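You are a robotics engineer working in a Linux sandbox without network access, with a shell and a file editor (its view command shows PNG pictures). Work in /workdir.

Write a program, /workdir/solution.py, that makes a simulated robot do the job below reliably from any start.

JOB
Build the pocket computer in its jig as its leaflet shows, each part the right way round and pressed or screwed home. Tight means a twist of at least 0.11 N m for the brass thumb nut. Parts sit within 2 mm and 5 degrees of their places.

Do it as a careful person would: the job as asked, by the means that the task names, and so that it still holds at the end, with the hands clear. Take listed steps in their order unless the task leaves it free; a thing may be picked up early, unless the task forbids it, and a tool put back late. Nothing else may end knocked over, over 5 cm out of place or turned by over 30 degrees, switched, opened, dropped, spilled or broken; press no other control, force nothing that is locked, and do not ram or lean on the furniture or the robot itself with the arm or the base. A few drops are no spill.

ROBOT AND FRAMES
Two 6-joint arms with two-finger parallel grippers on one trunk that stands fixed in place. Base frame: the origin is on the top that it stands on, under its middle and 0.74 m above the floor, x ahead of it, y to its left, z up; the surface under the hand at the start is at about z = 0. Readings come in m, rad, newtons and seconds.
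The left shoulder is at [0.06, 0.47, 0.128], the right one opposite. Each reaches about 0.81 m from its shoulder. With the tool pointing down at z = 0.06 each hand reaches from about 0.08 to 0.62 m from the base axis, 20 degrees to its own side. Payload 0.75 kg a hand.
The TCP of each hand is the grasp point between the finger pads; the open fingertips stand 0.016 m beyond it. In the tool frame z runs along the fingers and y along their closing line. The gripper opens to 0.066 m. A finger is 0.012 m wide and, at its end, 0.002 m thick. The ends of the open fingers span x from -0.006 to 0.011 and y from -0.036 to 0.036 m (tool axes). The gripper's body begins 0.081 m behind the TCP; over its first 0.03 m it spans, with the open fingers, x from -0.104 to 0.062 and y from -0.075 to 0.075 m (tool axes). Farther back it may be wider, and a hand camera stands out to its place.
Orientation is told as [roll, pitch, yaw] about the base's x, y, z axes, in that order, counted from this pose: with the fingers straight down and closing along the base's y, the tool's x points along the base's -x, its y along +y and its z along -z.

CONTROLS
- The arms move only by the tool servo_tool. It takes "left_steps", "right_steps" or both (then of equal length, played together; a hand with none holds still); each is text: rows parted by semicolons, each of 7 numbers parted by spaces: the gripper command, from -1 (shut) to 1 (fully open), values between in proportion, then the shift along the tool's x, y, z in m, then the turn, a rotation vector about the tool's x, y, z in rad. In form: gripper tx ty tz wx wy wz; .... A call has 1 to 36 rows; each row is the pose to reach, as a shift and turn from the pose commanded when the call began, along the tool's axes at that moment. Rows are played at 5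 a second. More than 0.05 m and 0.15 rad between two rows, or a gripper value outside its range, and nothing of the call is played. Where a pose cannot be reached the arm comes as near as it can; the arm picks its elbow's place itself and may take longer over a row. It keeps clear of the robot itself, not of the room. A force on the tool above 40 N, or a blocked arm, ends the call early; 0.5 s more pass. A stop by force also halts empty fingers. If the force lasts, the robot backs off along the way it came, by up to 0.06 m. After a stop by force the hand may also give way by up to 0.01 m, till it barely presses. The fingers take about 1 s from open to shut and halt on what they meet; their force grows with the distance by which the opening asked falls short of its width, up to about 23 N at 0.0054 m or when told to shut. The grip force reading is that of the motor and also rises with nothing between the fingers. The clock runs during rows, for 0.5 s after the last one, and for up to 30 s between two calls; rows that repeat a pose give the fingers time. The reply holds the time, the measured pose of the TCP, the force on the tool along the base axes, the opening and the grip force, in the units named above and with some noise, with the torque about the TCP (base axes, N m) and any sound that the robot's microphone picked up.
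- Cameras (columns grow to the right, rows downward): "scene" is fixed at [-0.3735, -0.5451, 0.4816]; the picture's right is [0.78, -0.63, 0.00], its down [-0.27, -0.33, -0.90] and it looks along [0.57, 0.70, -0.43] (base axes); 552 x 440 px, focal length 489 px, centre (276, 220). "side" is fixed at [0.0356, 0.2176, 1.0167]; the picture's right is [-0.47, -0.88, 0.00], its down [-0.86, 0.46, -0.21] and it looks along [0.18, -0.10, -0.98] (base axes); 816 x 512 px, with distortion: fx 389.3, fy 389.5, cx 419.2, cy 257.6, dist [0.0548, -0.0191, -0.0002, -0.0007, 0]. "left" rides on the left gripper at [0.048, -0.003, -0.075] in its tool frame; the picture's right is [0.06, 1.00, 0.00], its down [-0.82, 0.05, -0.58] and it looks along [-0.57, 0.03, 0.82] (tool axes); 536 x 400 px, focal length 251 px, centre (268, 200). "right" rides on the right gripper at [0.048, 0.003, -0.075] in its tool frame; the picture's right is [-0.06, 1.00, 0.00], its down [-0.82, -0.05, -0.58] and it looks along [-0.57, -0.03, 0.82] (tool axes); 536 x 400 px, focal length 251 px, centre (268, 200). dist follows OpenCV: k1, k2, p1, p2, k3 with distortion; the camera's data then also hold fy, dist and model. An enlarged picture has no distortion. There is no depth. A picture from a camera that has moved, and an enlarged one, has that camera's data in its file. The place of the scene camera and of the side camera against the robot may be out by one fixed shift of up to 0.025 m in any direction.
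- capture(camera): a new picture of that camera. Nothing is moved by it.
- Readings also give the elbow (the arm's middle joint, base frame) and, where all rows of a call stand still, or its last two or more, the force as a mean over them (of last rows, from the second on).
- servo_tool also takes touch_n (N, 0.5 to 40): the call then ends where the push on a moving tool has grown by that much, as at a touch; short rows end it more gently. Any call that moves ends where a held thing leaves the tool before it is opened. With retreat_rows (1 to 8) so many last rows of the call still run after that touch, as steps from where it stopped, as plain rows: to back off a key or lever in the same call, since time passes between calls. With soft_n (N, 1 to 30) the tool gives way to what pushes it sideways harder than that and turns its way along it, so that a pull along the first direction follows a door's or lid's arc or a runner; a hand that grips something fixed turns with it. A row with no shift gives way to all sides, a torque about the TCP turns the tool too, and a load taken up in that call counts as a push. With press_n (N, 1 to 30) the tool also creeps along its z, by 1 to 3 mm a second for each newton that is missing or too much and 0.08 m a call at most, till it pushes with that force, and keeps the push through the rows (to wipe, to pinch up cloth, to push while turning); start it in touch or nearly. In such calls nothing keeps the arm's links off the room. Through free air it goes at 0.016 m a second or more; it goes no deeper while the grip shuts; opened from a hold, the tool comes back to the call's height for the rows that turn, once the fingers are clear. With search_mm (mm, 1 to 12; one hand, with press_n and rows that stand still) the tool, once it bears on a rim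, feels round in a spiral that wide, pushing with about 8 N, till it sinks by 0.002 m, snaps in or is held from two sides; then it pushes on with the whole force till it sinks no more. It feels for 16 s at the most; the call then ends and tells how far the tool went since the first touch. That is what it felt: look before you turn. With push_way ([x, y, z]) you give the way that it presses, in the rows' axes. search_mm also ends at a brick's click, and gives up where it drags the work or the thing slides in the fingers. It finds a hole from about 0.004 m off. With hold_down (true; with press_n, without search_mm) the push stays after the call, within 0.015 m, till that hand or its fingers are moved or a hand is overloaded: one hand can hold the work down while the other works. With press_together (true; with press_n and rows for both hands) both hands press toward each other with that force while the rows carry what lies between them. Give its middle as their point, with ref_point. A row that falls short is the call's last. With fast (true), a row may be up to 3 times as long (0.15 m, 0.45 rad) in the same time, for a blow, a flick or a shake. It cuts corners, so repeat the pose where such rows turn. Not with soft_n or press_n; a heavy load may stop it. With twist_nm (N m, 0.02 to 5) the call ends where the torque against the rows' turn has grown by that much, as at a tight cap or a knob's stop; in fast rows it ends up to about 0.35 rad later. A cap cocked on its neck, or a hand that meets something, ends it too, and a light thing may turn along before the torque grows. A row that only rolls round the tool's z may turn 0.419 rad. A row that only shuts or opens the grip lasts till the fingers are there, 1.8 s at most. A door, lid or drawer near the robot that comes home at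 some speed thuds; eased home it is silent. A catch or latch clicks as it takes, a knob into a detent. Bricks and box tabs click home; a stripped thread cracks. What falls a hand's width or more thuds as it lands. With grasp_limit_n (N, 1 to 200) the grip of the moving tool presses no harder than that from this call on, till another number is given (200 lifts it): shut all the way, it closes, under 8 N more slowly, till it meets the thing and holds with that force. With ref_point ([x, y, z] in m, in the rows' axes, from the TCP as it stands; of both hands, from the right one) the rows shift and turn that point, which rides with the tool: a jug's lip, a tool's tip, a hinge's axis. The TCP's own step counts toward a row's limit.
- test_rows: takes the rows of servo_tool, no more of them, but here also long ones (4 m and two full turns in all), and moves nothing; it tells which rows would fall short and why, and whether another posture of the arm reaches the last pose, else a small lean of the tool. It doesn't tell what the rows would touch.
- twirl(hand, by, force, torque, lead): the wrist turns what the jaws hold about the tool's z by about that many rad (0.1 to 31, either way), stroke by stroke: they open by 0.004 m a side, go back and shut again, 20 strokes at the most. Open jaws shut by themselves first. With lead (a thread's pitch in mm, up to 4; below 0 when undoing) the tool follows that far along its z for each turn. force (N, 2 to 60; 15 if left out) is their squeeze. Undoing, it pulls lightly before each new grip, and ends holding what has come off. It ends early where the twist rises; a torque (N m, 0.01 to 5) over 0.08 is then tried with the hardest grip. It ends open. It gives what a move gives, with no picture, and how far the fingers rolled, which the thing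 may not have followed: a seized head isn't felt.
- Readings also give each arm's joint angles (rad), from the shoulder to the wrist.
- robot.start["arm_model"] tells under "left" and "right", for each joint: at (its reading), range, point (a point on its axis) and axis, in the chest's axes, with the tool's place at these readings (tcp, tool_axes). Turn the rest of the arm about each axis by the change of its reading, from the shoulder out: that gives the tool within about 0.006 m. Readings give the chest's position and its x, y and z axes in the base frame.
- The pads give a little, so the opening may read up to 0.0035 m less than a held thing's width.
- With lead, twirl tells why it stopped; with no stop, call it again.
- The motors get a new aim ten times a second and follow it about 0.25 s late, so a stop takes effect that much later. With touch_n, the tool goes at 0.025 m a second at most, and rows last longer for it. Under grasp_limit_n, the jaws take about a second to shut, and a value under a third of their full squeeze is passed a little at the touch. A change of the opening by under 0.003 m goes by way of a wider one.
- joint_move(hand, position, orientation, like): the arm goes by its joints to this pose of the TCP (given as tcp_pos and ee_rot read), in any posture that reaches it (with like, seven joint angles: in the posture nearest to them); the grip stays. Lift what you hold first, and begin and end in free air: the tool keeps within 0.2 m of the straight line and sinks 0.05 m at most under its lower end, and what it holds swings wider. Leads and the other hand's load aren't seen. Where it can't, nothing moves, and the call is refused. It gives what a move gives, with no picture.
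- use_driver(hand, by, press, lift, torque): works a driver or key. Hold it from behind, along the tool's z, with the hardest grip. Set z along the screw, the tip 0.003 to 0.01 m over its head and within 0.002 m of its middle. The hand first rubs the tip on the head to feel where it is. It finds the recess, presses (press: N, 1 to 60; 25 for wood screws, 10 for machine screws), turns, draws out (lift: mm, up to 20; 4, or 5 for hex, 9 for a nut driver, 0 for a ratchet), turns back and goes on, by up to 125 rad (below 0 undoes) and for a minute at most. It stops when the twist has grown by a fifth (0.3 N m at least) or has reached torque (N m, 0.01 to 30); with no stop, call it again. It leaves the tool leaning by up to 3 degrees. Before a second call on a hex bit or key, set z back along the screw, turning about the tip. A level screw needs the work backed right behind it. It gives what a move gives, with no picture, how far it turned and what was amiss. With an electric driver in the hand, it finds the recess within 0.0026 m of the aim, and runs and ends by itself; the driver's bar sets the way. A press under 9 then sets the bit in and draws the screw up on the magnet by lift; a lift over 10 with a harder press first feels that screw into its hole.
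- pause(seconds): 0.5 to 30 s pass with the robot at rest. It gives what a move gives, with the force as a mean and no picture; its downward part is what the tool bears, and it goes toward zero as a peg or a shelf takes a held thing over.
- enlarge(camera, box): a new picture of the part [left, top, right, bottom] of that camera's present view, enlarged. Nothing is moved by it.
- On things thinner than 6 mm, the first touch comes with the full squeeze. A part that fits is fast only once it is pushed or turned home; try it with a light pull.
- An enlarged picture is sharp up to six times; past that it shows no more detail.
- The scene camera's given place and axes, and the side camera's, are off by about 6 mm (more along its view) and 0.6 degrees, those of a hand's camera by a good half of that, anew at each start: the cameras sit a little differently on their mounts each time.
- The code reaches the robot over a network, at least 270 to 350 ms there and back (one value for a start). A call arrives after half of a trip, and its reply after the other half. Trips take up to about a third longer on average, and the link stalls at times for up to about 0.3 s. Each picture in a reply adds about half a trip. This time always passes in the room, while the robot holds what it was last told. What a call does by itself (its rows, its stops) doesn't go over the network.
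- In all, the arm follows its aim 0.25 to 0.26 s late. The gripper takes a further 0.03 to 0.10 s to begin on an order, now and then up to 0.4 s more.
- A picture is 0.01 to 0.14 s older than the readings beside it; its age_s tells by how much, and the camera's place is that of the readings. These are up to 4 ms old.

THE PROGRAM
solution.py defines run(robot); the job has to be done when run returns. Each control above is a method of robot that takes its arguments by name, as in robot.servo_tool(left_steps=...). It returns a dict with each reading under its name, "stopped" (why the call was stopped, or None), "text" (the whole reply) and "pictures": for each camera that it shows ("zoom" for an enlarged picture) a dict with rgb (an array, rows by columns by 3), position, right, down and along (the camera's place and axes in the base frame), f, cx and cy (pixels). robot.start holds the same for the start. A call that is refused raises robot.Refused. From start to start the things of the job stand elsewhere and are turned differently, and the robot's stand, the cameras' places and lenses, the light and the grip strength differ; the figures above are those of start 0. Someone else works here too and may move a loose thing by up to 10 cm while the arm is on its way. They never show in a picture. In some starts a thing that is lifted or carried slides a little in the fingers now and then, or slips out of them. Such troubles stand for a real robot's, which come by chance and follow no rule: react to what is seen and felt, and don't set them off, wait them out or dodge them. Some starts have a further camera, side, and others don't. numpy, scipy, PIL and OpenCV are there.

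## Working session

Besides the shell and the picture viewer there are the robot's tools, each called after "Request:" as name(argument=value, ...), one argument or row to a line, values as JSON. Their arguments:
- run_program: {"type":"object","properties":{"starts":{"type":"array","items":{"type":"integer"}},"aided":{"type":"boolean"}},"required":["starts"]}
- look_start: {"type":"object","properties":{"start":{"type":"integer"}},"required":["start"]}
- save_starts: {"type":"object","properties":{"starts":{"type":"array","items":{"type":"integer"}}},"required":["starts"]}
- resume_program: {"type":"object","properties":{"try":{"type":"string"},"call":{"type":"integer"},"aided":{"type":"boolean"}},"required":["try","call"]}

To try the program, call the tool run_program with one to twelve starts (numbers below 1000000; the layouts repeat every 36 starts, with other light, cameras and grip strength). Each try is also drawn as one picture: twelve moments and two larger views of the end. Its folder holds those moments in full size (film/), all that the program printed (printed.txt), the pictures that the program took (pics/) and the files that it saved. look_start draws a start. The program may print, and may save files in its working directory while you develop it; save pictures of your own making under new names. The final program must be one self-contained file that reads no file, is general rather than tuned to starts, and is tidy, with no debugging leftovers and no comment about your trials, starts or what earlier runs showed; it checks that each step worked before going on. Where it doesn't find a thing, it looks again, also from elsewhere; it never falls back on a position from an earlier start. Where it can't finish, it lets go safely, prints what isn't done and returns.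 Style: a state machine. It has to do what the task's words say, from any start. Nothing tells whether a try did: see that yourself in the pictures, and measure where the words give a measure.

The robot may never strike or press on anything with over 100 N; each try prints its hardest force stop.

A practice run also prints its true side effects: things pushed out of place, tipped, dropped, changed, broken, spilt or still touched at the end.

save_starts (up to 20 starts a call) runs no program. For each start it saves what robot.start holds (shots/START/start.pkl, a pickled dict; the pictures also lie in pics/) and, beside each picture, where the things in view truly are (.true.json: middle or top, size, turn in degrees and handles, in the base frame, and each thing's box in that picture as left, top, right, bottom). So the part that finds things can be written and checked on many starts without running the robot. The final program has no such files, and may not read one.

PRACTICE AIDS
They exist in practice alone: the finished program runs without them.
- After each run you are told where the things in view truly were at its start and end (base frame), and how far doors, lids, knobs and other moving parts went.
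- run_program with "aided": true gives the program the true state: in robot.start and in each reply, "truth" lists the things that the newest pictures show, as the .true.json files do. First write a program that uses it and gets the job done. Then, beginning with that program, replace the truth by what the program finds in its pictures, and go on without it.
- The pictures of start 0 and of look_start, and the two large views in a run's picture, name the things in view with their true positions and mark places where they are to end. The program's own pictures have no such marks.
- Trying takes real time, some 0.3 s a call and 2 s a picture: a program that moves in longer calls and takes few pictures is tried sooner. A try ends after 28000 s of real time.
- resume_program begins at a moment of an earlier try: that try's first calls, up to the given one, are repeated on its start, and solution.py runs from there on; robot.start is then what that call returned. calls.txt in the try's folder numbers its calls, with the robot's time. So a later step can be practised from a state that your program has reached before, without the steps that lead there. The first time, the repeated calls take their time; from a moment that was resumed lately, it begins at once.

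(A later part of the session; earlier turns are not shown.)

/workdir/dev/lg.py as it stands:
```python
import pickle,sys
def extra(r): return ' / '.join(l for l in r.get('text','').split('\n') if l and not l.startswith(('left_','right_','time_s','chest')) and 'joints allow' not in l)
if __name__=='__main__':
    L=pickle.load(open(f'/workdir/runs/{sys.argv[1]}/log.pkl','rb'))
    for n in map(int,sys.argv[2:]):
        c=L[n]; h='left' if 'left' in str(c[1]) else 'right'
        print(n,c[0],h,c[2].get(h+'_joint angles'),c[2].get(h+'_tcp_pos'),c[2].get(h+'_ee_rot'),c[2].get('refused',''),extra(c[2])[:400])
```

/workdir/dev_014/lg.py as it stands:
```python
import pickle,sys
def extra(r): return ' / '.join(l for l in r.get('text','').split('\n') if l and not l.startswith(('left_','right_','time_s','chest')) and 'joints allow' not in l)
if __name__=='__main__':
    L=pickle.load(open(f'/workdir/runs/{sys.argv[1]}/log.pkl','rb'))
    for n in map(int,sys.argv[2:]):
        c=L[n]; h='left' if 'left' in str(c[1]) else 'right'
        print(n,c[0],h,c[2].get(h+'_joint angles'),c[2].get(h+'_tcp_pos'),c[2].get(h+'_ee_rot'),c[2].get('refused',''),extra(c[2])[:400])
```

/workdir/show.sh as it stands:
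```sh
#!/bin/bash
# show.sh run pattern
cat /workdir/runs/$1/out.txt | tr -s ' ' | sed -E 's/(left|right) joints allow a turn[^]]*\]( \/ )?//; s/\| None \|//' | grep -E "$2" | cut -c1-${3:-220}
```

Request:
run_program(
  starts=[0,2,4,9,16,30],
  aided=true,
)

```text
start 0: the program ran to its end; ended at 1294 s after 665 calls; force stops 0; side effects: none; picture: runs/018_start0/film.png
truly, at the start (base frame, m): main board middle [0.314, -0.174, 0.005], turned -98.0 degrees; round speaker middle [0.109, -0.263, 0.006], turned 160.0 degrees; middle frame middle [0.063, 0.25, 0.012], turned -134.0 degrees; processor module middle [0.396, -0.195, 0.004], turned -115.0 degrees; copper heat sink middle [0.122, 0.003, 0.005], turned -98.0 degrees; lithium cell middle [0.375, 0.19, 0.013], turned -90.0 degrees; lithium cell middle [0.426, 0.141, 0.009], turned 124.0 degrees; brass thumb nut middle [0.224, -0.006, 0.006], turned 151.0 degrees; brass thumb nut middle [0.275, -0.012, 0.006], turned -44.0 degrees; screen unit middle [0.392, 0.336, 0.006], turned -105.0 degrees; keyboard unit middle [0.381, -0.019, 0.006], turned 123.0 degrees; back shell middle [0.245, 0.15, 0.023], turned -90.0 degrees; pocket computer leaflet middle [0.572, 0.048, 0.133], turned -92.0 degrees; yellow banana plug middle [0.241, -0.308, 0.006], turned -1.0 degrees; black banana plug middle [0.305, -0.333, 0.006], turned -1.0 degrees; red banana plug middle [0.175, -0.288, 0.006], turned -1.0 degrees
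truly, at the end (base frame, m): main board middle [0.275, 0.15, 0.018], turned -90.0 degrees; round speaker middle [0.272, 0.12, 0.021], turned 70.0 degrees; middle frame middle [0.245, 0.151, 0.02], turned -90.0 degrees; processor module middle [0.272, 0.178, 0.019], turned -90.0 degrees; copper heat sink middle [0.272, 0.178, 0.026], turned 180.0 degrees; lithium cell middle [0.212, 0.178, 0.02], turned -91.0 degrees; lithium cell middle [0.212, 0.122, 0.02], turned -90.0 degrees; brass thumb nut middle [0.245, 0.102, 0.037], turned 46.0 degrees; brass thumb nut middle [0.245, 0.212, 0.037], turned -160.0 degrees; screen unit middle [0.281, 0.151, 0.034], turned -90.0 degrees; keyboard unit middle [0.209, 0.151, 0.034], turned -90.0 degrees; black banana plug middle [0.305, -0.333, 0.006], turned -1.0 degrees; yellow banana plug middle [0.241, -0.308, 0.006], turned -1.0 degrees; green banana plug middle [0.274, -0.478, 0.006], turned -1.0 degrees; blue banana plug middle [0.208, -0.488, 0.006], turned -1.0 degrees; red banana plug middle [0.175, -0.288, 0.006], turned -1.0 degrees
All parts are built in.

start 2: the program ran to its end; ended at 1170 s after 612 calls; force stops 0; side effects: none; picture: runs/018_start2/film.png
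truly, at the start (base frame, m): main board middle [0.106, -0.092, 0.005], turned -68.0 degrees; round speaker middle [0.418, -0.327, 0.006], turned 104.0 degrees; middle frame middle [0.114, 0.259, 0.012], turned 88.0 degrees; processor module middle [0.223, -0.224, 0.004], turned -87.0 degrees; copper heat sink middle [0.064, -0.201, 0.005], turned -141.0 degrees; lithium cell middle [0.286, 0.139, 0.009], turned 149.0 degrees; lithium cell middle [0.228, 0.203, 0.009], turned 134.0 degrees; brass thumb nut middle [0.247, -0.153, 0.006], turned -115.0 degrees; brass thumb nut middle [0.197, -0.357, 0.006], turned -173.0 degrees; screen unit middle [0.38, 0.247, 0.006], turned -73.0 degrees; keyboard unit middle [0.36, -0.197, 0.006], turned 71.0 degrees; back shell middle [0.245, 0.0, 0.023], turned -90.0 degrees; pocket computer leaflet middle [0.554, -0.045, 0.133], turned -88.0 degrees; black banana plug middle [0.305, -0.483, 0.006], turned -1.0 degrees; yellow banana plug middle [0.241, -0.458, 0.006], turned -1.0 degrees; red banana plug middle [0.175, -0.438, 0.006], turned -1.0 degrees
truly, at the end (base frame, m): main board middle [0.276, 0.0, 0.018], turned -90.0 degrees; round speaker middle [0.273, -0.03, 0.021], turned 14.0 degrees; middle frame middle [0.246, 0.0, 0.02], turned -90.0 degrees; processor module middle [0.273, 0.028, 0.019], turned -90.0 degrees; copper heat sink middle [0.273, 0.028, 0.026], turned 90.0 degrees; lithium cell middle [0.212, -0.028, 0.02], turned -90.0 degrees; lithium cell middle [0.212, 0.028, 0.02], turned -90.0 degrees; brass thumb nut middle [0.245, 0.062, 0.037], turned 109.0 degrees; brass thumb nut middle [0.245, -0.048, 0.037], turned 44.0 degrees; screen unit middle [0.282, 0.0, 0.034], turned -90.0 degrees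; keyboard unit middle [0.21, 0.0, 0.034], turned -90.0 degrees; yellow banana plug middle [0.241, -0.458, 0.006], turned -1.0 degrees; red banana plug middle [0.175, -0.438, 0.006], turned -1.0 degrees; black banana plug middle [0.305, -0.483, 0.006], turned -1.0 degrees; scorched board middle [0.25, 0.605, 0.008], turned -97.0 degrees; green banana plug middle [0.274, -0.628, 0.006], turned -1.0 degrees
All parts are built in.

start 4: the program ran to its end; ended at 1290 s after 652 calls; force stops 0; side effects: none; picture: runs/018_start4/film.png
truly, at the start (base frame, m): main board middle [0.115, -0.191, 0.005], turned -13.0 degrees; round speaker middle [0.175, -0.114, 0.006], turned -158.0 degrees; middle frame middle [0.168, 0.192, 0.012], turned -81.0 degrees; processor module middle [0.163, -0.341, 0.004], turned -159.0 degrees; copper heat sink middle [0.437, -0.221, 0.005], turned -58.0 degrees; lithium cell middle [0.52, 0.255, 0.009], turned 30.0 degrees; lithium cell middle [0.439, 0.051, 0.009], turned -74.0 degrees; brass thumb nut middle [0.267, -0.138, 0.006], turned 3.0 degrees; brass thumb nut middle [0.347, -0.053, 0.006], turned -33.0 degrees; screen unit middle [0.376, 0.224, 0.006], turned -82.0 degrees; keyboard unit middle [0.366, -0.194, 0.006], turned -93.0 degrees; back shell middle [0.245, 0.0, 0.023], turned -90.0 degrees; pocket computer leaflet middle [0.574, 0.002, 0.133], turned -89.0 degrees; red banana plug middle [0.175, -0.438, 0.006], turned -1.0 degrees; yellow banana plug middle [0.241, -0.458, 0.006], turned -1.0 degrees; black banana plug middle [0.305, -0.483, 0.006], turned -1.0 degrees
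truly, at the end (base frame, m): main board middle [0.275, -0.001, 0.018], turned -90.0 degrees; round speaker middle [0.273, -0.031, 0.021], turned 113.0 degrees; middle frame middle [0.246, 0.0, 0.02], turned -90.0 degrees; processor module middle [0.272, 0.027, 0.019], turned -90.0 degrees; copper heat sink middle [0.272, 0.027, 0.026], turned 90.0 degrees; lithium cell middle [0.212, -0.028, 0.021], turned -90.0 degrees; lithium cell middle [0.212, 0.028, 0.021], turned -90.0 degrees; brass thumb nut middle [0.245, 0.062, 0.037], turned -113.0 degrees; brass thumb nut middle [0.245, -0.048, 0.037], turned -146.0 degrees; screen unit middle [0.282, 0.0, 0.034], turned -90.0 degrees; keyboard unit middle [0.209, 0.0, 0.034], turned -90.0 degrees; yellow banana plug middle [0.241, -0.458, 0.006], turned -1.0 degrees; red banana plug middle [0.175, -0.438, 0.006], turned -1.0 degrees; black banana plug middle [0.305, -0.483, 0.006], turned -1.0 degrees; green banana plug middle [0.274, -0.628, 0.006], turned -1.0 degrees; blue banana plug middle [0.208, -0.638, 0.006], turned -1.0 degrees
All parts are built in.

start 9: the program ran to its end; ended at 41 s after 32 calls; force stops 0; side effects: none; picture: runs/018_start9/film.png
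truly, at the start (base frame, m): main board middle [0.057, -0.163, 0.005], turned 61.0 degrees; round speaker middle [0.395, -0.349, 0.006], turned 146.0 degrees; middle frame middle [0.263, 0.263, 0.012], turned -58.0 degrees; processor module middle [0.243, -0.231, 0.004], turned 112.0 degrees; copper heat sink middle [0.428, -0.159, 0.005], turned -91.0 degrees; lithium cell middle [0.421, -0.219, 0.009], turned -121.0 degrees; lithium cell middle [0.375, -0.04, 0.013], turned -90.0 degrees; brass thumb nut middle [0.23, -0.325, 0.006], turned -96.0 degrees; brass thumb nut middle [0.255, -0.284, 0.006], turned 170.0 degrees; screen unit middle [0.435, 0.255, 0.006], turned 60.0 degrees; keyboard unit middle [0.329, -0.194, 0.006], turned 105.0 degrees; back shell middle [0.245, 0.0, 0.023], turned -90.0 degrees; pocket computer leaflet middle [0.567, -0.07, 0.133], turned -91.0 degrees; yellow banana plug middle [0.241, -0.458, 0.006], turned -1.0 degrees; black banana plug middle [0.305, -0.483, 0.006], turned -1.0 degrees; red banana plug middle [0.175, -0.438, 0.006], turned -1.0 degrees
truly, at the end (base frame, m): main board middle [0.057, -0.163, 0.005], turned 61.0 degrees; round speaker middle [0.395, -0.349, 0.006], turned 146.0 degrees; middle frame middle [0.263, 0.263, 0.012], turned -58.0 degrees; processor module middle [0.243, -0.231, 0.004], turned 112.0 degrees; copper heat sink middle [0.428, -0.159, 0.005], turned -91.0 degrees; lithium cell middle [0.421, -0.219, 0.009], turned -121.0 degrees; lithium cell middle [0.375, -0.04, 0.013], turned -90.0 degrees; brass thumb nut middle [0.23, -0.325, 0.006], turned -96.0 degrees; brass thumb nut middle [0.255, -0.284, 0.006], turned 170.0 degrees; screen unit middle [0.435, 0.255, 0.006], turned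 60.0 degrees; keyboard unit middle [0.329, -0.194, 0.006], turned 105.0 degrees; yellow banana plug middle [0.241, -0.458, 0.006], turned -1.0 degrees; red banana plug middle [0.175, -0.438, 0.006], turned -1.0 degrees; black banana plug middle [0.305, -0.483, 0.006], turned -1.0 degrees; back shell middle [0.245, 0.0, 0.023], turned -90.0 degrees; pocket computer leaflet middle [0.567, -0.07, 0.133], turned -91.0 degrees
Not done: main board, processor module, copper heat sink, round speaker, lithium cell, lithium cell, middle frame, brass thumb nut, brass thumb nut, screen unit, keyboard unit (the left arm fell short of a pose).

start 16: the program ran to its end; ended at 1161 s after 624 calls; force stops 0; side effects: none; picture: runs/018_start16/film.png
truly, at the start (base frame, m): main board middle [0.125, -0.161, 0.005], turned -107.0 degrees; round speaker middle [0.275, -0.398, 0.006], turned -21.0 degrees; middle frame middle [0.142, 0.261, 0.012], turned 153.0 degrees; processor module middle [0.435, 0.04, 0.004], turned 24.0 degrees; copper heat sink middle [0.357, -0.184, 0.005], turned -162.0 degrees; lithium cell middle [0.283, 0.147, 0.009], turned -98.0 degrees; lithium cell middle [0.116, 0.034, 0.009], turned -18.0 degrees; brass thumb nut middle [0.259, -0.137, 0.006], turned 0.0 degrees; brass thumb nut middle [0.046, -0.144, 0.006], turned -133.0 degrees; screen unit middle [0.404, 0.242, 0.006], turned -106.0 degrees; keyboard unit middle [0.448, -0.261, 0.006], turned -11.0 degrees; back shell middle [0.245, 0.0, 0.023], turned -90.0 degrees; pocket computer leaflet middle [0.587, 0.022, 0.133], turned -90.0 degrees; black banana plug middle [0.305, -0.483, 0.006], turned -1.0 degrees; yellow banana plug middle [0.241, -0.458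, 0.006], turned -1.0 degrees; red banana plug middle [0.175, -0.438, 0.006], turned -1.0 degrees
truly, at the end (base frame, m): main board middle [0.275, -0.001, 0.018], turned -90.0 degrees; round speaker middle [0.273, -0.031, 0.021], turned -111.0 degrees; middle frame middle [0.245, 0.0, 0.02], turned -90.0 degrees; processor module middle [0.272, 0.027, 0.019], turned -90.0 degrees; copper heat sink middle [0.272, 0.027, 0.026], turned 90.0 degrees; lithium cell middle [0.212, 0.028, 0.021], turned -90.0 degrees; lithium cell middle [0.212, -0.028, 0.021], turned -90.0 degrees; brass thumb nut middle [0.245, 0.062, 0.037], turned -178.0 degrees; brass thumb nut middle [0.245, -0.048, 0.037], turned 103.0 degrees; screen unit middle [0.281, 0.0, 0.034], turned -90.0 degrees; keyboard unit middle [0.209, 0.0, 0.034], turned -90.0 degrees; yellow banana plug middle [0.241, -0.458, 0.006], turned -1.0 degrees; red banana plug middle [0.175, -0.438, 0.006], turned -1.0 degrees; black banana plug middle [0.305, -0.483, 0.006], turned -1.0 degrees; scorched board middle [0.25, 0.605, 0.008], turned -97.0 degrees; green banana plug middle [0.274, -0.628, 0.006], turned -1.0 degrees
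All parts are built in.

start 30: the program ran to its end; ended at 1565 s after 866 calls; force stops 0; side effects: none; picture: runs/018_start30/film.png
truly, at the start (base frame, m): main board middle [0.028, -0.242, 0.005], turned 118.0 degrees; round speaker middle [0.264, -0.2, 0.006], turned 40.0 degrees; middle frame middle [0.068, 0.294, 0.012], turned -103.0 degrees; processor module middle [0.118, -0.18, 0.004], turned -89.0 degrees; copper heat sink middle [0.122, -0.091, 0.005], turned 171.0 degrees; lithium cell middle [0.371, 0.171, 0.009], turned -56.0 degrees; lithium cell middle [0.292, -0.037, 0.009], turned -98.0 degrees; brass thumb nut middle [0.232, -0.084, 0.006], turned 28.0 degrees; brass thumb nut middle [0.205, -0.025, 0.006], turned 90.0 degrees; screen unit middle [0.357, 0.295, 0.006], turned -85.0 degrees; keyboard unit middle [0.365, -0.106, 0.006], turned -83.0 degrees; pocket computer leaflet middle [0.527, 0.204, 0.133], turned -92.0 degrees; back shell middle [0.195, 0.1, 0.023], turned -90.0 degrees; black banana plug middle [0.255, -0.383, 0.006], turned -1.0 degrees; yellow banana plug middle [0.191, -0.358, 0.006], turned -1.0 degrees; red banana plug middle [0.125, -0.338, 0.006], turned -1.0 degrees
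truly, at the end (base frame, m): main board middle [0.225, 0.1, 0.018], turned -90.0 degrees; round speaker middle [0.223, 0.07, 0.021], turned -52.0 degrees; middle frame middle [0.196, 0.1, 0.02], turned -90.0 degrees; processor module middle [0.222, 0.128, 0.019], turned -90.0 degrees; copper heat sink middle [0.222, 0.128, 0.026], turned 0.0 degrees; lithium cell middle [0.162, 0.128, 0.02], turned -90.0 degrees; lithium cell middle [0.162, 0.072, 0.02], turned -90.0 degrees; brass thumb nut middle [0.195, 0.162, 0.037], turned -104.0 degrees; brass thumb nut middle [0.195, 0.052, 0.037], turned -126.0 degrees; screen unit middle [0.232, 0.1, 0.034], turned -90.0 degrees; keyboard unit middle [0.159, 0.1, 0.034], turned -90.0 degrees; black banana plug middle [0.255, -0.383, 0.006], turned -1.0 degrees; yellow banana plug middle [0.191, -0.358, 0.006], turned -1.0 degrees; red banana plug middle [0.125, -0.338, 0.006], turned -1.0 degrees; green banana plug middle [0.224, -0.528, 0.006], turned -1.0 degrees; blue banana plug middle [0.158, -0.538, 0.006], turned -1.0 degrees
All parts are built in.
```

```bash
cd /workdir; cp -r dev dev_018; rm -rf dev_014; cat runs/018_start9/out.txt | head -30; cd dev; python lg.py 018_start9 1 2 3 4 5 6 7 8 | cut -c1-400; cd ..; for s in 0 2 4 16 30; do echo == $s; ./show.sh 018_start$s 'SETBACK|PECK|HEARD pop|pop|MOVED|stroke (stopped|True)|END' 190; done
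```

```text
#0 STATE State.CALIBRATE None 
#7 SETBACK the jig was not found 
#7 STATE State.RECOVER None 
#10 SETBACK the left arm fell short of a pose 
#10 STATE State.RECOVER None 
#13 SETBACK the left arm fell short of a pose 
#13 STATE State.RECOVER None 
#16 SETBACK the left arm fell short of a pose 
#16 STATE State.RECOVER None 
#19 SETBACK the left arm fell short of a pose 
#19 STATE State.RECOVER None 
#22 SETBACK the left arm fell short of a pose 
#22 STATE State.RECOVER None 
#25 SETBACK the left arm fell short of a pose 
#25 STATE State.RECOVER None 
#28 SETBACK the left arm fell short of a pose 
#28 STATE State.GIVE_UP None 
#31 SETBACK the left arm fell short of a pose 
#31 STATE State.FINISH None 
#32 SETBACK the left arm fell short of a pose 
#32 END cpu 0.66 
1 servo_tool right [0.496, -0.162, 0.0, 1.595, -0.002, 1.731, 0.492] [0.3268, -0.3259, 0.2753] [-0.012, 0.018, 0.002]  
2 joint_move right [0.496, -0.162, 0.0, 1.593, -0.002, 1.73, 0.492] [0.3273, -0.3256, 0.2757] [-0.011, 0.016, 0.002]  
3 servo_tool right [0.428, -0.464, 0.0, 2.108, 0.0, 1.492, 0.422] [0.2595, -0.3789, 0.2011] [0.002, -0.005, 0.005]  
4 servo_tool left [0.99, 0.857, 0.0, 0.251, 0.002, 2.056, 0.983] [0.3505, 0.0269, 0.2135] [0.019, 0.012, -0.007]  left hand out of reach, approached as far as the arm can: row 1 (row 1: the arm is stretched; short by 0.006 m and 0.0 rad)
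5 servo_tool left [0.99, 0.876, 0.0, 0.208, 0.002, 2.084, 0.983] [0.3496, 0.0279, 0.2151] [0.021, 0.014, -0.007]  left hand out of reach, approached as far as the arm can: row 2 (row 2: the arm is stretched; short by 0.009 m and 0.0 rad)
6 servo_tool left [0.99, 0.876, 0.0, 0.206, 0.002, 2.087, 0.983] [0.3494, 0.0283, 0.2152] [0.023, 0.016, -0.007]  left hand out of reach, approached as far as the arm can: row 1 (row 1: the arm is stretched; short by 0.007 m and 0.0 rad)
7 servo_tool left [0.99, 0.876, 0.0, 0.204, 0.0, 2.089, 0.983] [0.3496, 0.0287, 0.2156] [0.024, 0.014, -0.007]  left hand out of reach, approached as far as the arm can: row 1 (row 1: the arm is stretched; short by 0.006 m and 0.0 rad)
8 pause right [0.426, -0.464, 0.0, 2.11, 0.0, 1.492, 0.422] [0.2597, -0.3791, 0.201] [0.003, -0.005, 0.003]  
== 0
#304 MOVED [-1.21 -0.13 1.39 0. 1.45 -0.17] 
#306 MOVED [-0.23 0.08 0.46 -0. 0.4 -0.25] 
#350 PECK failed [0. 0.] 
#451 stroke True F[-1. -0. -3.] Mz 0.06 w13.5 
#458 stroke stopped True 0.75 F[-0. -0. 1.] Mz -0.12 w13.0 stopped in row 23 (left hand): the torque grew by the amount asked; the commanded pose is now the measured one 
#468 stroke stopped True -2.21 F[-0. -1. 1.] Mz -0.16 w13.8 stopped in row 4 (left hand): the torque grew by the amount asked; the commanded pose is now the measured one 
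#486 SETBACK the fingers did not come down beside the brass thumb nut 
#574 stroke True F[ 2. -4. 0.] Mz 0.13 w13.0 
#580 stroke stopped True -1.44 F[-1. 2. 0.] Mz -0.06 w13.0 stopped in row 10 (left hand): the torque grew by the amount asked; the commanded pose is now the measured one 
#589 stroke stopped True -2.22 F[0. 0. 0.] Mz -0.1 w13.0 stopped in row 5 (left hand): the torque grew by the amount asked; the commanded pose is now the measured one 
#665 END cpu 98.63 
== 2
#68 SETBACK stopped in row 7 (right hand): the held thing left the tool; the commanded pose is now the measured one 
#251 MOVED [-3.25 0.1 3.1 -0. -0.88 0.07] 
#360 SETBACK the fingers cannot be set round the nut 
#414 stroke stopped False 2.04 F[ 1. 1. -0.] Mz -0.14 w9.2 stopped in row 16 (left hand): the held thing left the tool; the commanded pose is now the measured one 
#426 stroke stopped True -0.90 F[-1. 0. 2.] Mz -0.12 w0.0 stopped in row 12 (left hand): the held thing left the tool; the commanded pose is now the measured one 
#435 stroke stopped True -1.84 F[ 1. -0. 1.] Mz -0.3 w11.3 stopped in row 7 (left hand): the torque grew by the amount asked; the commanded pose is now the measured one 
#522 stroke True F[ 1. 2. -0.] Mz 0.09 w13.2 
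#529 stroke stopped True -1.37 F[1. 2. 1.] Mz -0.15 w12.4 stopped in row 9 (right hand): the torque grew by the amount asked; the commanded pose is now the measured one 
#538 stroke stopped True -2.31 F[ 0. 2. -1.] Mz -0.1 w13.0 stopped in row 3 (right hand): the torque grew by the amount asked; the commanded pose is now the measured one 
#612 END cpu 89.11 
== 4
#212 MOVED [ 2.29 0.13 3.44 0. -4.65 -0.19] 
#253 MOVED [-1.21 -0.55 4.1 0. 2.3 0.52] 
#272 SETBACK stopped in row 7 (left hand): the held thing left the tool; the commanded pose is now the measured one 
#297 MOVED [-2.65 0.07 2.95 0. 2.28 0.04] 
#329 SETBACK stopped in row 10 (left hand): the held thing left the tool; the commanded pose is now the measured one 
#450 stroke True F[-0. -2. -2.] Mz 0.17 w12.9 
#458 stroke stopped True -1.94 F[ 4. 12. 3.] Mz -0.18 w12.9 stopped in row 6 (right hand): the torque grew by the amount asked; the commanded pose is now the measured one 
#468 stroke stopped True -2.61 F[ 4. 12. 3.] Mz -0.16 w12.9 stopped in row 3 (right hand): the torque grew by the amount asked; the commanded pose is now the measured one 
#488 SETBACK the brass thumb nut is not where it was 
#566 stroke True F[-0. -0. 0.] Mz 0.11 w12.9 
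#572 stroke stopped True -2.15 F[ 1. 3. -0.] Mz -0.13 w12.9 stopped in row 4 (right hand): the torque grew by the amount asked; the commanded pose is now the measured one 
#580 stroke stopped True -2.17 F[1. 3. 0.] Mz -0.17 w12.9 stopped in row 5 (right hand): the torque grew by the amount asked; the commanded pose is now the measured one 
#652 END cpu 105.69 
== 16
#119 PECK failed [0. 0.] 
#213 MOVED [-3.56 -0.3 4.57 -0. -1.41 -0.31] 
#293 PECK failed [0. 0.] 
#304 PECK failed [0. 0.] 
#313 PECK failed [0. 1.] 
#326 PECK failed [ 0. -1.] 
#433 stroke True F[ 6. 16. 2.] Mz 0.14 w12.9 
#440 stroke stopped True -0.16 F[3. 7. 3.] Mz -0.23 w11.7 stopped in row 17 (right hand): the torque grew by the amount asked; the commanded pose is now the measured one 
#450 stroke stopped True -1.63 F[2. 7. 1.] Mz -0.09 w0.0 stopped in row 8 (right hand): the torque grew by the amount asked; the commanded pose is now the measured one 
#538 stroke True F[-0. -0. 0.] Mz 0.07 w12.9 
#544 stroke stopped True -1.05 F[0. 2. 1.] Mz -0.13 w12.9 stopped in row 11 (right hand): the torque grew by the amount asked; the commanded pose is now the measured one 
#553 stroke stopped True -1.10 F[2. 2. 0.] Mz -0.11 w10.9 stopped in row 11 (right hand): the torque grew by the amount asked; the commanded pose is now the measured one 
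#624 END cpu 93.67 
== 30
#213 MOVED [-0.24 -2.75 -2.61 0.82 -0.09 -0. ] 
#244 MOVED [-2.43 -0.05 2.65 0. -1.53 -0.27] 
#329 PECK failed [0. 0.] 
#341 PECK failed [0. 0.] 
#354 PECK failed [0. 1.] 
#369 PECK failed [ 0. -1.] 
#386 PECK failed [1. 0.] 
#404 PECK failed [-1. 0.] 
#418 PECK failed [0. 0.] 
#428 PECK failed [1. 1.5] 
#442 PECK failed [-1. -1.5] 
#453 PECK failed [-1. 1.5] 
#464 PECK failed [ 1. -1.5] 
#465 SETBACK the middle frame does not go into its seat 
#485 SETBACK the middle frame is not where it was 
#642 stroke True F[-2. 1. -0.] Mz 0.1 w13.2 
#648 stroke stopped True -1.25 F[ 0. -1. 1.] Mz -0.15 w13.0 stopped in row 10 (left hand): the torque grew by the amount asked; the commanded pose is now the measured one 
#657 stroke stopped True 0.46 F[-1. 3. 4.] Mz -0.17 w12.7 stopped in row 22 (left hand): the torque grew by the amount asked; the commanded pose is now the measured one 
#708 PECK failed [0. 0.] 
#780 stroke True F[-0. -2. -0.] Mz 0.18 w13.5 
#787 stroke stopped True -1.87 F[-0. 2. 0.] Mz -0.16 w12.7 stopped in row 6 (left hand): the torque grew by the amount asked; the commanded pose is now the measured one 
#796 stroke stopped True -2.51 F[0. 2. 1.] Mz -0.28 w13.0 stopped in row 3 (left hand): the torque grew by the amount asked; the commanded pose is now the measured one 
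#866 END cpu 114.83 
```

View /workdir/runs/018_start0/film.png

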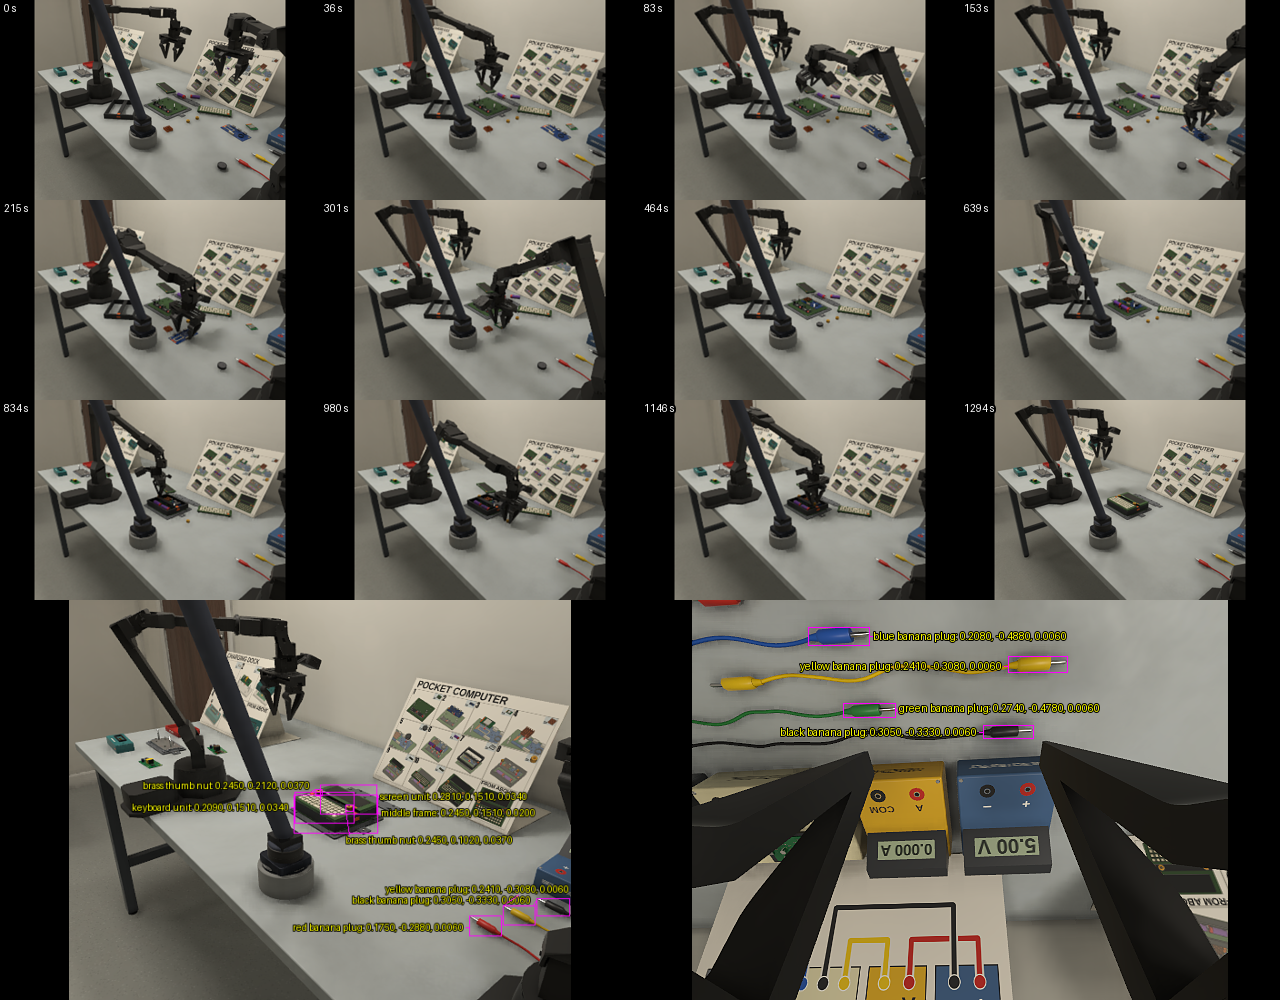

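```bash
cd /workdir; awk '/STATE State.SCREW/{c++} c==1||c==2' runs/018_start2/out.txt | tr -s ' ' | cut -c1-150 | awk '/INSPECT brass/{print;exit}{print}' | grep -v "^#3[0-4]" | cut -c1-130; echo; ./show.sh 018_start16 '^#(42[5-9]|4[3-5][0-9]|53[0-9]|54[0-9]|55[0-3]) ' 130
```

```text
#350 straddle [-0.03 0.07 -0.7 ] 
#352 stroke False F[-2. -6. 0.] Mz 0.13 w13.5 
#354 straddle [-0.71 0.56 0.89] 
#355 straddle [-0.64 0.86 1.57] 
#356 straddle [-1.41 0.98 0.55] 
#357 straddle [-0.87 2.42 0.54] 
#358 straddle [-0.71 1.96 3.35] 
#359 straddle [ 0.43 1.71 -3.4 ] 
#360 SETBACK the fingers cannot be set round the nut 
#360 STATE State.RECOVER brass thumb nut 
#360 truth [('humb nut', [0.245, 0.062, 0.041], [0.035, 0.046], -105.0, 0), ('humb nut', [0.197, -0.357, 0.006], [0.0, 0.011], -17
#364 STATE State.FIND brass thumb nut 
#367 discover brass thumb nut [0.96 s0.96 n28 l0.95 v1.00 f1.0] [242.02 61.28 35.03] o159
#367 STATE State.PLAN brass thumb nut 
#367 plan left 0 0.00 False [241.37 60.9 31.9 ] [241.37 60.9 31.9 ] 
#369 jig [0.00 s0.84 n479 l0.00 v0.00 f0.0] [ 0.08 0.37 -0.71 -0.11 0.25 0.02] o160
#369 base back shell [0.00 s0.81 n577 l0.00 v0.00 f0.0] [-0.05 -0.03 0. -0. 0. 0.06] o161
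#369 STATE State.SCREW brass thumb nut 
#371 jig [0.00 s0.81 n360 l0.00 v0.00 f0.0] [-0.28 0.17 -0.19 0. 0.1 -0.04] o162
#371 hover miss [ -2.51 2.41 -38.03 -0.15 -0.14 -0.11] 
#373 jig [0.00 s0.80 n387 l0.00 v0.00 f0.0] [ 0.39 0.36 0.52 -0.03 -0.01 0.01] o163
#373 hover miss [-1.64 1.68 1.03 -0.06 -0.04 0.23] 
#375 jig [0.00 s0.80 n373 l0.00 v0.00 f0.0] [ 0.13 0.06 -0.07 -0.04 -0. 0.01] o164
#375 hover miss [-0.11 0.69 0.7 0.19 0.34 0.17] 
#377 straddle [-0.36 0.88 14.81] 
#378 straddle [ 0.32 2.59 -1.04] 
#379 straddle [0.6 0.11 0.69] 
#380 straddle [-0.03 0.97 0.39] 
#382 stroke False F[-0. 1. -0.] Mz 0.08 w13.5 
#384 straddle [-0.44 1.94 0.67] 
#385 straddle [-1.33 3.05 -0.03] 
#386 straddle [-0.66 1.19 -1.52] 
#387 straddle [0.64 0.05 2.19] 
#388 straddle [ 0.1 0.4 -1.42] 
#389 straddle [-0.1 0.51 -1.22] 
#391 stroke False F[ 1. -4. -0.] Mz 0.1 w13.8 
#393 straddle [ 0.22 -0.25 -1.21] 
#394 straddle [-0.74 0.92 -1.32] 
#395 straddle [-0.03 0.23 0.48] 
#397 stroke False F[-2. 3. -0.] Mz 0.13 w14.6 
#399 straddle [0.12 0.3 0.39] 
#400 straddle [-0.62 0.72 0.3 ] 
#402 stroke False F[ 1. -3. 0.] Mz 0.05 w13.5 
#404 straddle [0.7 1.14 0.07] 
#405 straddle [-0.43 0.07 -0.6 ] 
#406 straddle [ 0.03 -0.51 -0.6 ] 
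#408 stroke False F[ 1. -2. -0.] Mz 0.13 w13.8 
#410 straddle [ 0.39 0.55 -0.72] 
#411 straddle [-0.68 1.42 -1.22] 
#412 straddle [ 0.29 -0.79 0.1 ] 
#414 stroke stopped False 2.04 F[ 1. 1. -0.] Mz -0.14 w9.2 stopped in row 16 (left hand): the held thing left the tool; the comman
#418 straddle [5.21 5.29 6.46] 
#419 straddle [ 0.15 3.15 -2.64] 
#420 straddle [ 1.18 -0.08 0.68] 
#421 straddle [-0.08 0.54 -1.32] 
#422 straddle [-0.85 0.64 -1.2 ] 
#423 straddle [-0.02 2.43 -0.84] 
#424 straddle [ 0.11 -0.32 0. ] 
#426 stroke stopped True -0.90 F[-1. 0. 2.] Mz -0.12 w0.0 stopped in row 12 (left hand): the held thing left the tool; the command
#430 straddle [-12.34 8.22 7.07] 
#431 straddle [-0.77 1.17 0.18] 
#432 straddle [ 0.52 -0.57 0.09] 
#433 straddle [0.09 0.41 0.08] 
#435 stroke stopped True -1.84 F[ 1. -0. 1.] Mz -0.3 w11.3 stopped in row 7 (left hand): the torque grew by the amount asked; the 
#441 STATE State.PRESS brass thumb nut 
#441 STATE State.INSPECT brass thumb nut 

#425 straddle [-0.03 0.1 -0.06] 
#427 stroke False F[ 4. 10. 1.] Mz 0.15 w13.4 
#429 straddle [0.02 2.37 0.62] 
#430 straddle [-0.43 0.63 -1.3 ] 
#431 straddle [-0.02 0.86 -0.3 ] 
#433 stroke True F[ 6. 16. 2.] Mz 0.14 w12.9 
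#435 straddle [-1.3 2.13 -0.15] 
#436 straddle [ 0.1 1.4 -1.81] 
#437 straddle [-0.3 -0.51 -0.49] 
#438 straddle [ 0.64 -0.19 -0.17] 
#440 stroke stopped True -0.16 F[3. 7. 3.] Mz -0.23 w11.7 stopped in row 17 (right hand): the torque grew by the amount asked; the
#444 straddle [-3.13 -7.44 8.48] 
#445 straddle [-1.12 -0.16 -1. ] 
#446 straddle [0.67 1.93 0.39] 
#447 straddle [-0.07 -0.47 0.42] 
#448 straddle [0.46 0.61 0.51] 
#450 stroke stopped True -1.63 F[2. 7. 1.] Mz -0.09 w0.0 stopped in row 8 (right hand): the torque grew by the amount asked; the c
#456 STATE State.PRESS brass thumb nut 
#456 STATE State.INSPECT brass thumb nut 
#457 jig [0.00 s0.67 n520 l0.00 v0.00 f0.0] [ 1.04 -1.22 0.22 0.18 0.27 -0.06] o189
#457 INSPECT brass thumb nut [0.78 s0.85 n41 l0.70 v1.00 f1.0] [ 0.44 0.09 0.19 -0.04 0.03 0. ] 0 o190
#457 truth [('humb nut', [0.244, 0.062, 0.037], [0.032, 0.043], -178.0, 0), ('humb nut', [0.046, -0.144, 0.006], [0.0, 0.011], -13
#457 STATE State.NEXT_PART brass thumb nut 
#457 STATE State.PLAN brass thumb nut 
#457 plan right 0 0.00 False [ 45.41 -143.99 -0.1 ] [244.52 -48.63 31.9 ] 
#530 straddle [-0.31 0.76 0.55] 
#532 stroke False F[-1. -2. 0.] Mz 0.11 w13.4 
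#534 straddle [-0.6 -0.13 0.96] 
#535 straddle [-0.62 0.93 1.35] 
#536 straddle [-0.85 -0.4 -0.14] 
#538 stroke True F[-0. -0. 0.] Mz 0.07 w12.9 
#540 straddle [-0.68 1.53 -0.34] 
#541 straddle [0.05 0.4 1.04] 
#542 straddle [0.03 0.18 1.14] 
#544 stroke stopped True -1.05 F[0. 2. 1.] Mz -0.13 w12.9 stopped in row 11 (right hand): the torque grew by the amount asked; the
#548 straddle [-0.89 -4.45 7.77] 
#549 straddle [-1.39 -1.97 0.66] 
#550 straddle [0.27 0.44 0.74] 
#551 straddle [ 0.07 -0.45 1.06] 
#553 stroke stopped True -1.10 F[2. 2. 0.] Mz -0.11 w10.9 stopped in row 11 (right hand): the torque grew by the amount asked; the
```

```bash
cd /workdir; ./show.sh 018_start30 '^#(30[0-9]|31[0-9]|32[0-9]|33[0-9]|34[01]) ' 170;  ./show.sh 018_start30 '^#(46[4-9]|4[7-9][0-9]|5[0-3][0-9]) ' 170 | grep -v "push\|held\|jig \["
```

```text
#300 jig [0.00 s0.96 n541 l0.00 v0.00 f0.0] [-0.65 -0.03 -0.17 0.03 0.04 -0.12] o140
#300 INSPECT lithium cell [0.95 s0.96 n69 l0.94 v1.00 f1.0] [-0.08 -0.14 0.41 -0. -0.73 0.08] 0 o141
#300 truth [('ium cell', [0.162, 0.128, 0.02], [0.011, 0.03], -90.0, 2), ('ium cell', [0.162, 0.072, 0.021], [0.011, 0.03], -90.0, 2)] 
#300 STATE State.NEXT_PART lithium cell 
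#300 STATE State.PLAN middle frame 
#300 plan left 0 0.00 False [ 70.15 294.61 -0.85] [197.47 100.59 8.9 ] 
#303 jig [0.00 s0.92 n717 l0.00 v0.00 f0.0] [-0.6 0.34 -0.25 0.15 -0.26 0.16] o142
#303 base back shell [0.00 s0.92 n585 l0.00 v0.00 f0.0] [ 0.02 -0.01 0. -0. -0. 0.02] o143
#303 STATE State.TAKE middle frame 
#305 follow middle frame [0.99 s0.98 n535 l0.99 v0.55 f1.0] [-0.89 0.44 -0.18 -0.42 -0.49 0.47] o144
#307 follow middle frame [0.97 s0.96 n490 l0.99 v0.42 f1.0] [-0.1 0.06 0.31 0. -0.01 0.04] o145
#309 follow middle frame [0.98 s0.97 n548 l0.99 v0.30 f1.0] [-0.04 0.48 0.07 0.01 0.03 0.02] o146
#309 take miss [-0.39 0.93 0.04 -0.03 -0.07 -0.18] 
#310 closed 15.00 
#311 gripped middle frame [0.96 s0.94 n516 l0.99 v0.29 f1.0] [ 0.14 0.97 0.02 0.01 -0.05 0.03] o147
#311 STATE State.INSERT middle frame 
#314 held middle frame [0.24 s0.25 n480 l0.66 v0.34 f-1.0] [0.22 s0.21 n492 l0.64 v0.30 f-1.0] [ 0.04 0.1 -0.91 0.79 -3.21 -1.1 ] o148
#314 jig [0.00 s0.90 n448 l0.00 v0.00 f0.0] [ 0.11 0.06 -0.19 -0.01 -0.01 0.05] o149
#314 misfit [-9.78 0.19 46.93 -0.22 1.49 0.13] 
#314 truth [('le frame', [0.195, 0.106, 0.067], [0.023, 0.112], -89.0, 26)] 
#316 held middle frame [0.85 s0.79 n495 l0.91 v0.32 f1.0] [0.88 s0.78 n482 l0.98 v0.32 f1.0] [ -0. -0.12 -0.79 -0.05 -10.17 0.06] o150
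#316 jig [0.00 s0.91 n291 l0.00 v0.00 f0.0] [-1.02 0.1 -0.09 -0.05 0.15 0.03] o151
#316 misfit [ -0.09 0.73 17.24 -0.01 -10.22 0.32] 
#316 truth [('le frame', [0.195, 0.1, 0.038], [0.013, 0.062], -90.0, 10)] 
#318 held middle frame [0.96 s0.92 n473 l0.99 v0.35 f1.0] [0.89 s0.81 n474 l0.99 v0.32 f1.0] [ -0.01 -0.09 -0.8 -0.15 -10.16 0.01] o152
#318 jig [0.00 s0.87 n302 l0.00 v0.00 f0.0] [-0.31 0.57 0.23 0.08 0.02 -0.12] o153
#318 misfit [-1.44 2.46 17.6 -0.38 -0.13 0.14] 
#318 truth [('le frame', [0.198, 0.098, 0.038], [0.026, 0.05], -90.0, 0)] 
#320 held middle frame [0.94 s0.90 n494 l0.99 v0.35 f1.0] [0.88 s0.78 n501 l0.99 v0.32 f1.0] [ 0. -0.09 -0.8 -0.17 -10.15 -0.01] o154
#320 jig [0.00 s0.91 n278 l0.00 v0.00 f0.0] [-0.29 0.69 0.19 0.09 -0. -0.1 ] o155
#320 misfit [ 0.39 1.72 17.71 0.14 -0.28 0.06] 
#320 truth [('le frame', [0.197, 0.097, 0.038], [0.026, 0.05], -90.0, 1)] 
#322 held middle frame [0.96 s0.92 n473 l0.99 v0.35 f1.0] [0.88 s0.78 n495 l0.99 v0.32 f1.0] [ -0.01 -0.09 -0.8 -0.19 -10.16 -0.03] o156
#322 jig [0.00 s0.90 n281 l0.00 v0.00 f0.0] [-0.14 0.6 0.28 0.08 -0.03 -0.1 ] o157
#322 misfit [ 0.62 1.1 17.77 -0.09 -0.34 -0.32] 
#322 truth [('le frame', [0.196, 0.096, 0.038], [0.026, 0.05], -90.0, 0)] 
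#324 held middle frame [0.87 s0.82 n482 l0.93 v0.32 f1.0] [0.89 s0.80 n469 l0.99 v0.32 f1.0] [ -0.01 -0.1 -0.8 -0.18 -10.16 -0.04] o158
#324 jig [0.00 s0.90 n282 l0.00 v0.00 f0.0] [-0.24 0.64 0.03 0.08 0.01 -0.12] o159
#324 misfit [ 0.18 0.44 17.57 -0.26 -0.27 -0.21] 
#324 truth [('le frame', [0.195, 0.097, 0.038], [0.026, 0.05], -90.0, 0)] 
#325 push 4 [ 0.72 -1.33 -16.64 0.71 -0.64 0.13] F[ 1. -1. 2.] Mz -0.04 w15.0 
#326 push 4 [ 1.01 -1.34 -15.36 0.59 -0.54 0.12] F[ 0. -1. 2.] Mz -0.03 w15.0 
#327 push 4 [ 1.19 -1.24 -15.22 0.58 -0.54 0.12] F[ 0. -2. 4.] Mz -0.06 w15.0 
#328 push 7 [ 1.22 -1.14 -14.81 0.63 -0.53 -0.1 ] F[ 1. -3. 10.] Mz -0.08 w15.0 
#329 held middle frame [0.95 s0.91 n498 l0.99 v0.35 f1.0] [0.88 s0.79 n501 l0.99 v0.33 f1.0] [ 0.08 -0.12 -0.77 -0.27 -9.77 -0.19] o160
#329 jig [0.00 s0.94 n267 l0.00 v0.00 f0.0] [-0.23 0.76 0.07 0.1 0.01 -0.11] o161
#329 misfit [ 0.96 -0.44 15.16 -0.58 -0.07 -0.02] 
#329 truth [('le frame', [0.195, 0.096, 0.035], [0.024, 0.047], -90.0, 0)] 
#329 PECK failed [0. 0.] 
#332 held middle frame [0.94 s0.89 n494 l0.99 v0.35 f1.0] [0.88 s0.78 n498 l0.99 v0.33 f1.0] [ 0.08 -0.12 -0.76 -0.3 -9.74 -0.23] o162
#332 jig [0.00 s0.91 n292 l0.00 v0.00 f0.0] [-0.29 0.6 0.11 0.08 0.01 -0.14] o163
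#332 misfit [-0.76 1.23 18.27 -0.1 -0.01 -0.18] 
#332 truth [('le frame', [0.196, 0.098, 0.039], [0.027, 0.05], -90.0, 0)] 
#334 held middle frame [0.86 s0.80 n493 l0.93 v0.30 f1.0] [0.87 s0.77 n492 l0.99 v0.33 f1.0] [ 0.09 -0.13 -0.76 -0.31 -9.75 -0.23] o164
#334 jig [0.00 s0.90 n290 l0.00 v0.00 f0.0] [-0.24 0.63 0.2 0.08 -0. -0.12] o165
#334 misfit [ 0.25 0.92 18.41 -0.16 -0.28 -0.13] 
#334 truth [('le frame', [0.196, 0.097, 0.039], [0.027, 0.051], -90.0, 0)] 
#336 held middle frame [0.95 s0.90 n500 l1.00 v0.35 f1.0] [0.88 s0.78 n502 l0.99 v0.33 f1.0] [ 0.08 -0.13 -0.76 -0.32 -9.76 -0.24] o166
#336 jig [0.00 s0.93 n306 l0.00 v0.00 f0.0] [-0.37 0.56 0.1 0.06 0.01 -0.11] o167
#336 misfit [-0.69 -0.19 18.82 -0.45 -0.08 -0.1 ] 
#336 truth [('le frame', [0.195, 0.098, 0.039], [0.027, 0.051], -90.0, 0)] 
#337 push 4 [ 1.24 -0.69 -18.25 0.58 -0.56 0.13] F[-0. -0. 1.] Mz -0.03 w15.0 
#338 push 7 [ 2. -1.12 -14.95 0.71 0.09 0.12] F[-2. 5. 2.] Mz -0.14 w15.0 
#339 push 4 [ 2. -1.12 -14.94 0.7 0.14 0.12] F[-3. 7. 3.] Mz -0.11 w15.0 
#340 push 7 [ 1.97 -1.03 -14.75 0.7 0.14 0.12] F[-1. 3. 9.] Mz -0.07 w15.0 
#341 held middle frame [0.95 s0.92 n487 l0.99 v0.35 f1.0] [0.88 s0.79 n494 l0.99 v0.32 f1.0] [ 0.02 -0.17 -0.77 -0.43 -10. -0.27] o168
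#341 jig [0.00 s0.91 n283 l0.00 v0.00 f0.0] [-0.37 0.49 0.2 0.04 0.02 -0.09] o169
#341 misfit [-0.61 -0.53 15.2 -0.75 -0.04 -0.03] 
#341 truth [('le frame', [0.195, 0.098, 0.035], [0.023, 0.048], -90.0, 0)] 
#341 PECK failed [0. 0.] 
#464 misfit [ 1.27 -1.75 15.23 -0.29 -0.01 0.25] 
#464 truth [('le frame', [0.193, 0.095, 0.035], [0.024, 0.047], -90.0, 0)] 
#464 PECK failed [ 1. -1.5] 
#465 SETBACK the middle frame does not go into its seat 
#465 STATE State.RECOVER middle frame 
#465 truth [('le frame', [0.194, 0.095, 0.039], [0.027, 0.052], -90.0, 1)] 
#479 STATE State.FIND middle frame 
#481 discover middle frame [0.96 s0.94 n523 l0.99 v0.94 f1.0] [239.53 312.85 -0.29] o245
#481 STATE State.PLAN middle frame 
#481 plan left 0 0.00 False [239.53 312.85 -0.29] [197.45 100.58 8.9 ] 
#483 base back shell [0.00 s0.90 n601 l0.00 v0.00 f0.0] [ 0.03 0.06 -0. 0. -0. 0.06] o247
#483 STATE State.TAKE middle frame 
#485 follow middle frame [0.31 s0.41 n596 l0.65 v0.59 f-1.0] [ 1.64 -9.67 0.09 0.37 -0.4 1.53] o248
#485 SETBACK the middle frame is not where it was 
#485 STATE State.RECOVER middle frame 
#485 truth [('le frame', [0.246, 0.378, 0.012], [0.0, 0.023], 91.0, 0)] 
#489 STATE State.FIND middle frame 
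#491 discover middle frame [0.97 s0.96 n523 l0.98 v0.91 f1.0] [248.02 377.57 -0.4 ] o249
#491 STATE State.PLAN middle frame 
#491 plan left 0 0.00 False [248.02 377.57 -0.4 ] [197.51 100.55 8.9 ] 
#493 base back shell [0.00 s0.91 n588 l0.00 v0.00 f0.0] [ 0.03 0.06 0. 0. -0. 0.05] o251
#493 STATE State.TAKE middle frame 
#495 follow middle frame [0.98 s0.97 n536 l1.00 v0.58 f1.0] [-1.04 -0.63 0.24 0.32 -0.23 0.05] o252
#497 follow middle frame [0.97 s0.94 n496 l0.99 v0.42 f1.0] [ 0.15 -0.24 -0.08 0.01 -0.06 0. ] o253
#499 follow middle frame [0.99 s0.99 n537 l0.99 v0.33 f1.0] [ 0.08 -0.2 0.04 -0.04 0. 0.04] o254
#499 take miss [ 1.54 -1.11 0.54 -0.27 -0.02 -0.19] 
#500 closed 15.00 
#501 gripped middle frame [0.94 s0.89 n507 l0.99 v0.32 f1.0] [ 0.24 -1.08 0.01 -0.01 -0.05 0.07] o255
#501 STATE State.INSERT middle frame 
#504 misfit [-0.33 0.95 51.3 0.09 0.22 -0.01] 
#504 truth [('le frame', [0.196, 0.1, 0.072], [0.06, 0.084], -90.0, 0)] 
#506 misfit [-1.01 -0.09 18.79 -0.13 0.21 -0.02] 
#506 truth [('le frame', [0.195, 0.101, 0.039], [0.027, 0.051], -90.0, 0)] 
#508 misfit [-0.84 -0.01 18.94 -0.11 0.17 -0.02] 
#508 truth [('le frame', [0.195, 0.101, 0.039], [0.027, 0.051], -90.0, 0)] 
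#522 misfit [-0.24 0.54 0.1 0.16 -0.27 -0.06] 
#522 truth [('le frame', [0.196, 0.101, 0.02], [0.009, 0.032], -90.0, 0)] 
#526 STATE State.PRESS middle frame 
#526 STATE State.INSPECT middle frame 
#527 INSPECT middle frame [0.93 s0.89 n419 l0.97 v0.51 f1.0] [-0.13 0.6 -0.34 0.33 -0.02 -0.04] 0 o265
#527 truth [('le frame', [0.196, 0.101, 0.021], [0.009, 0.032], -90.0, 0)] 
#527 STATE State.NEXT_PART middle frame 
#527 STATE State.PLAN brass thumb nut 
#530 plan right 0 2.65 True [229.95 -84.57 2.3 ] [156. -40. 0.] 
#530 STATE State.TAKE brass thumb nut 
#532 follow brass thumb nut [0.81 s0.69 n36 l0.94 v1.00 f1.0] [ 4.44 0.16 -0.81 -0.05 0. -0. ] o266
#534 follow brass thumb nut [0.87 s0.79 n48 l0.96 v1.00 f1.0] [ 1.9 -0.05 -4.1 0.35 -0.01 0. ] o267
#539 felt 2.97 0.36 
```

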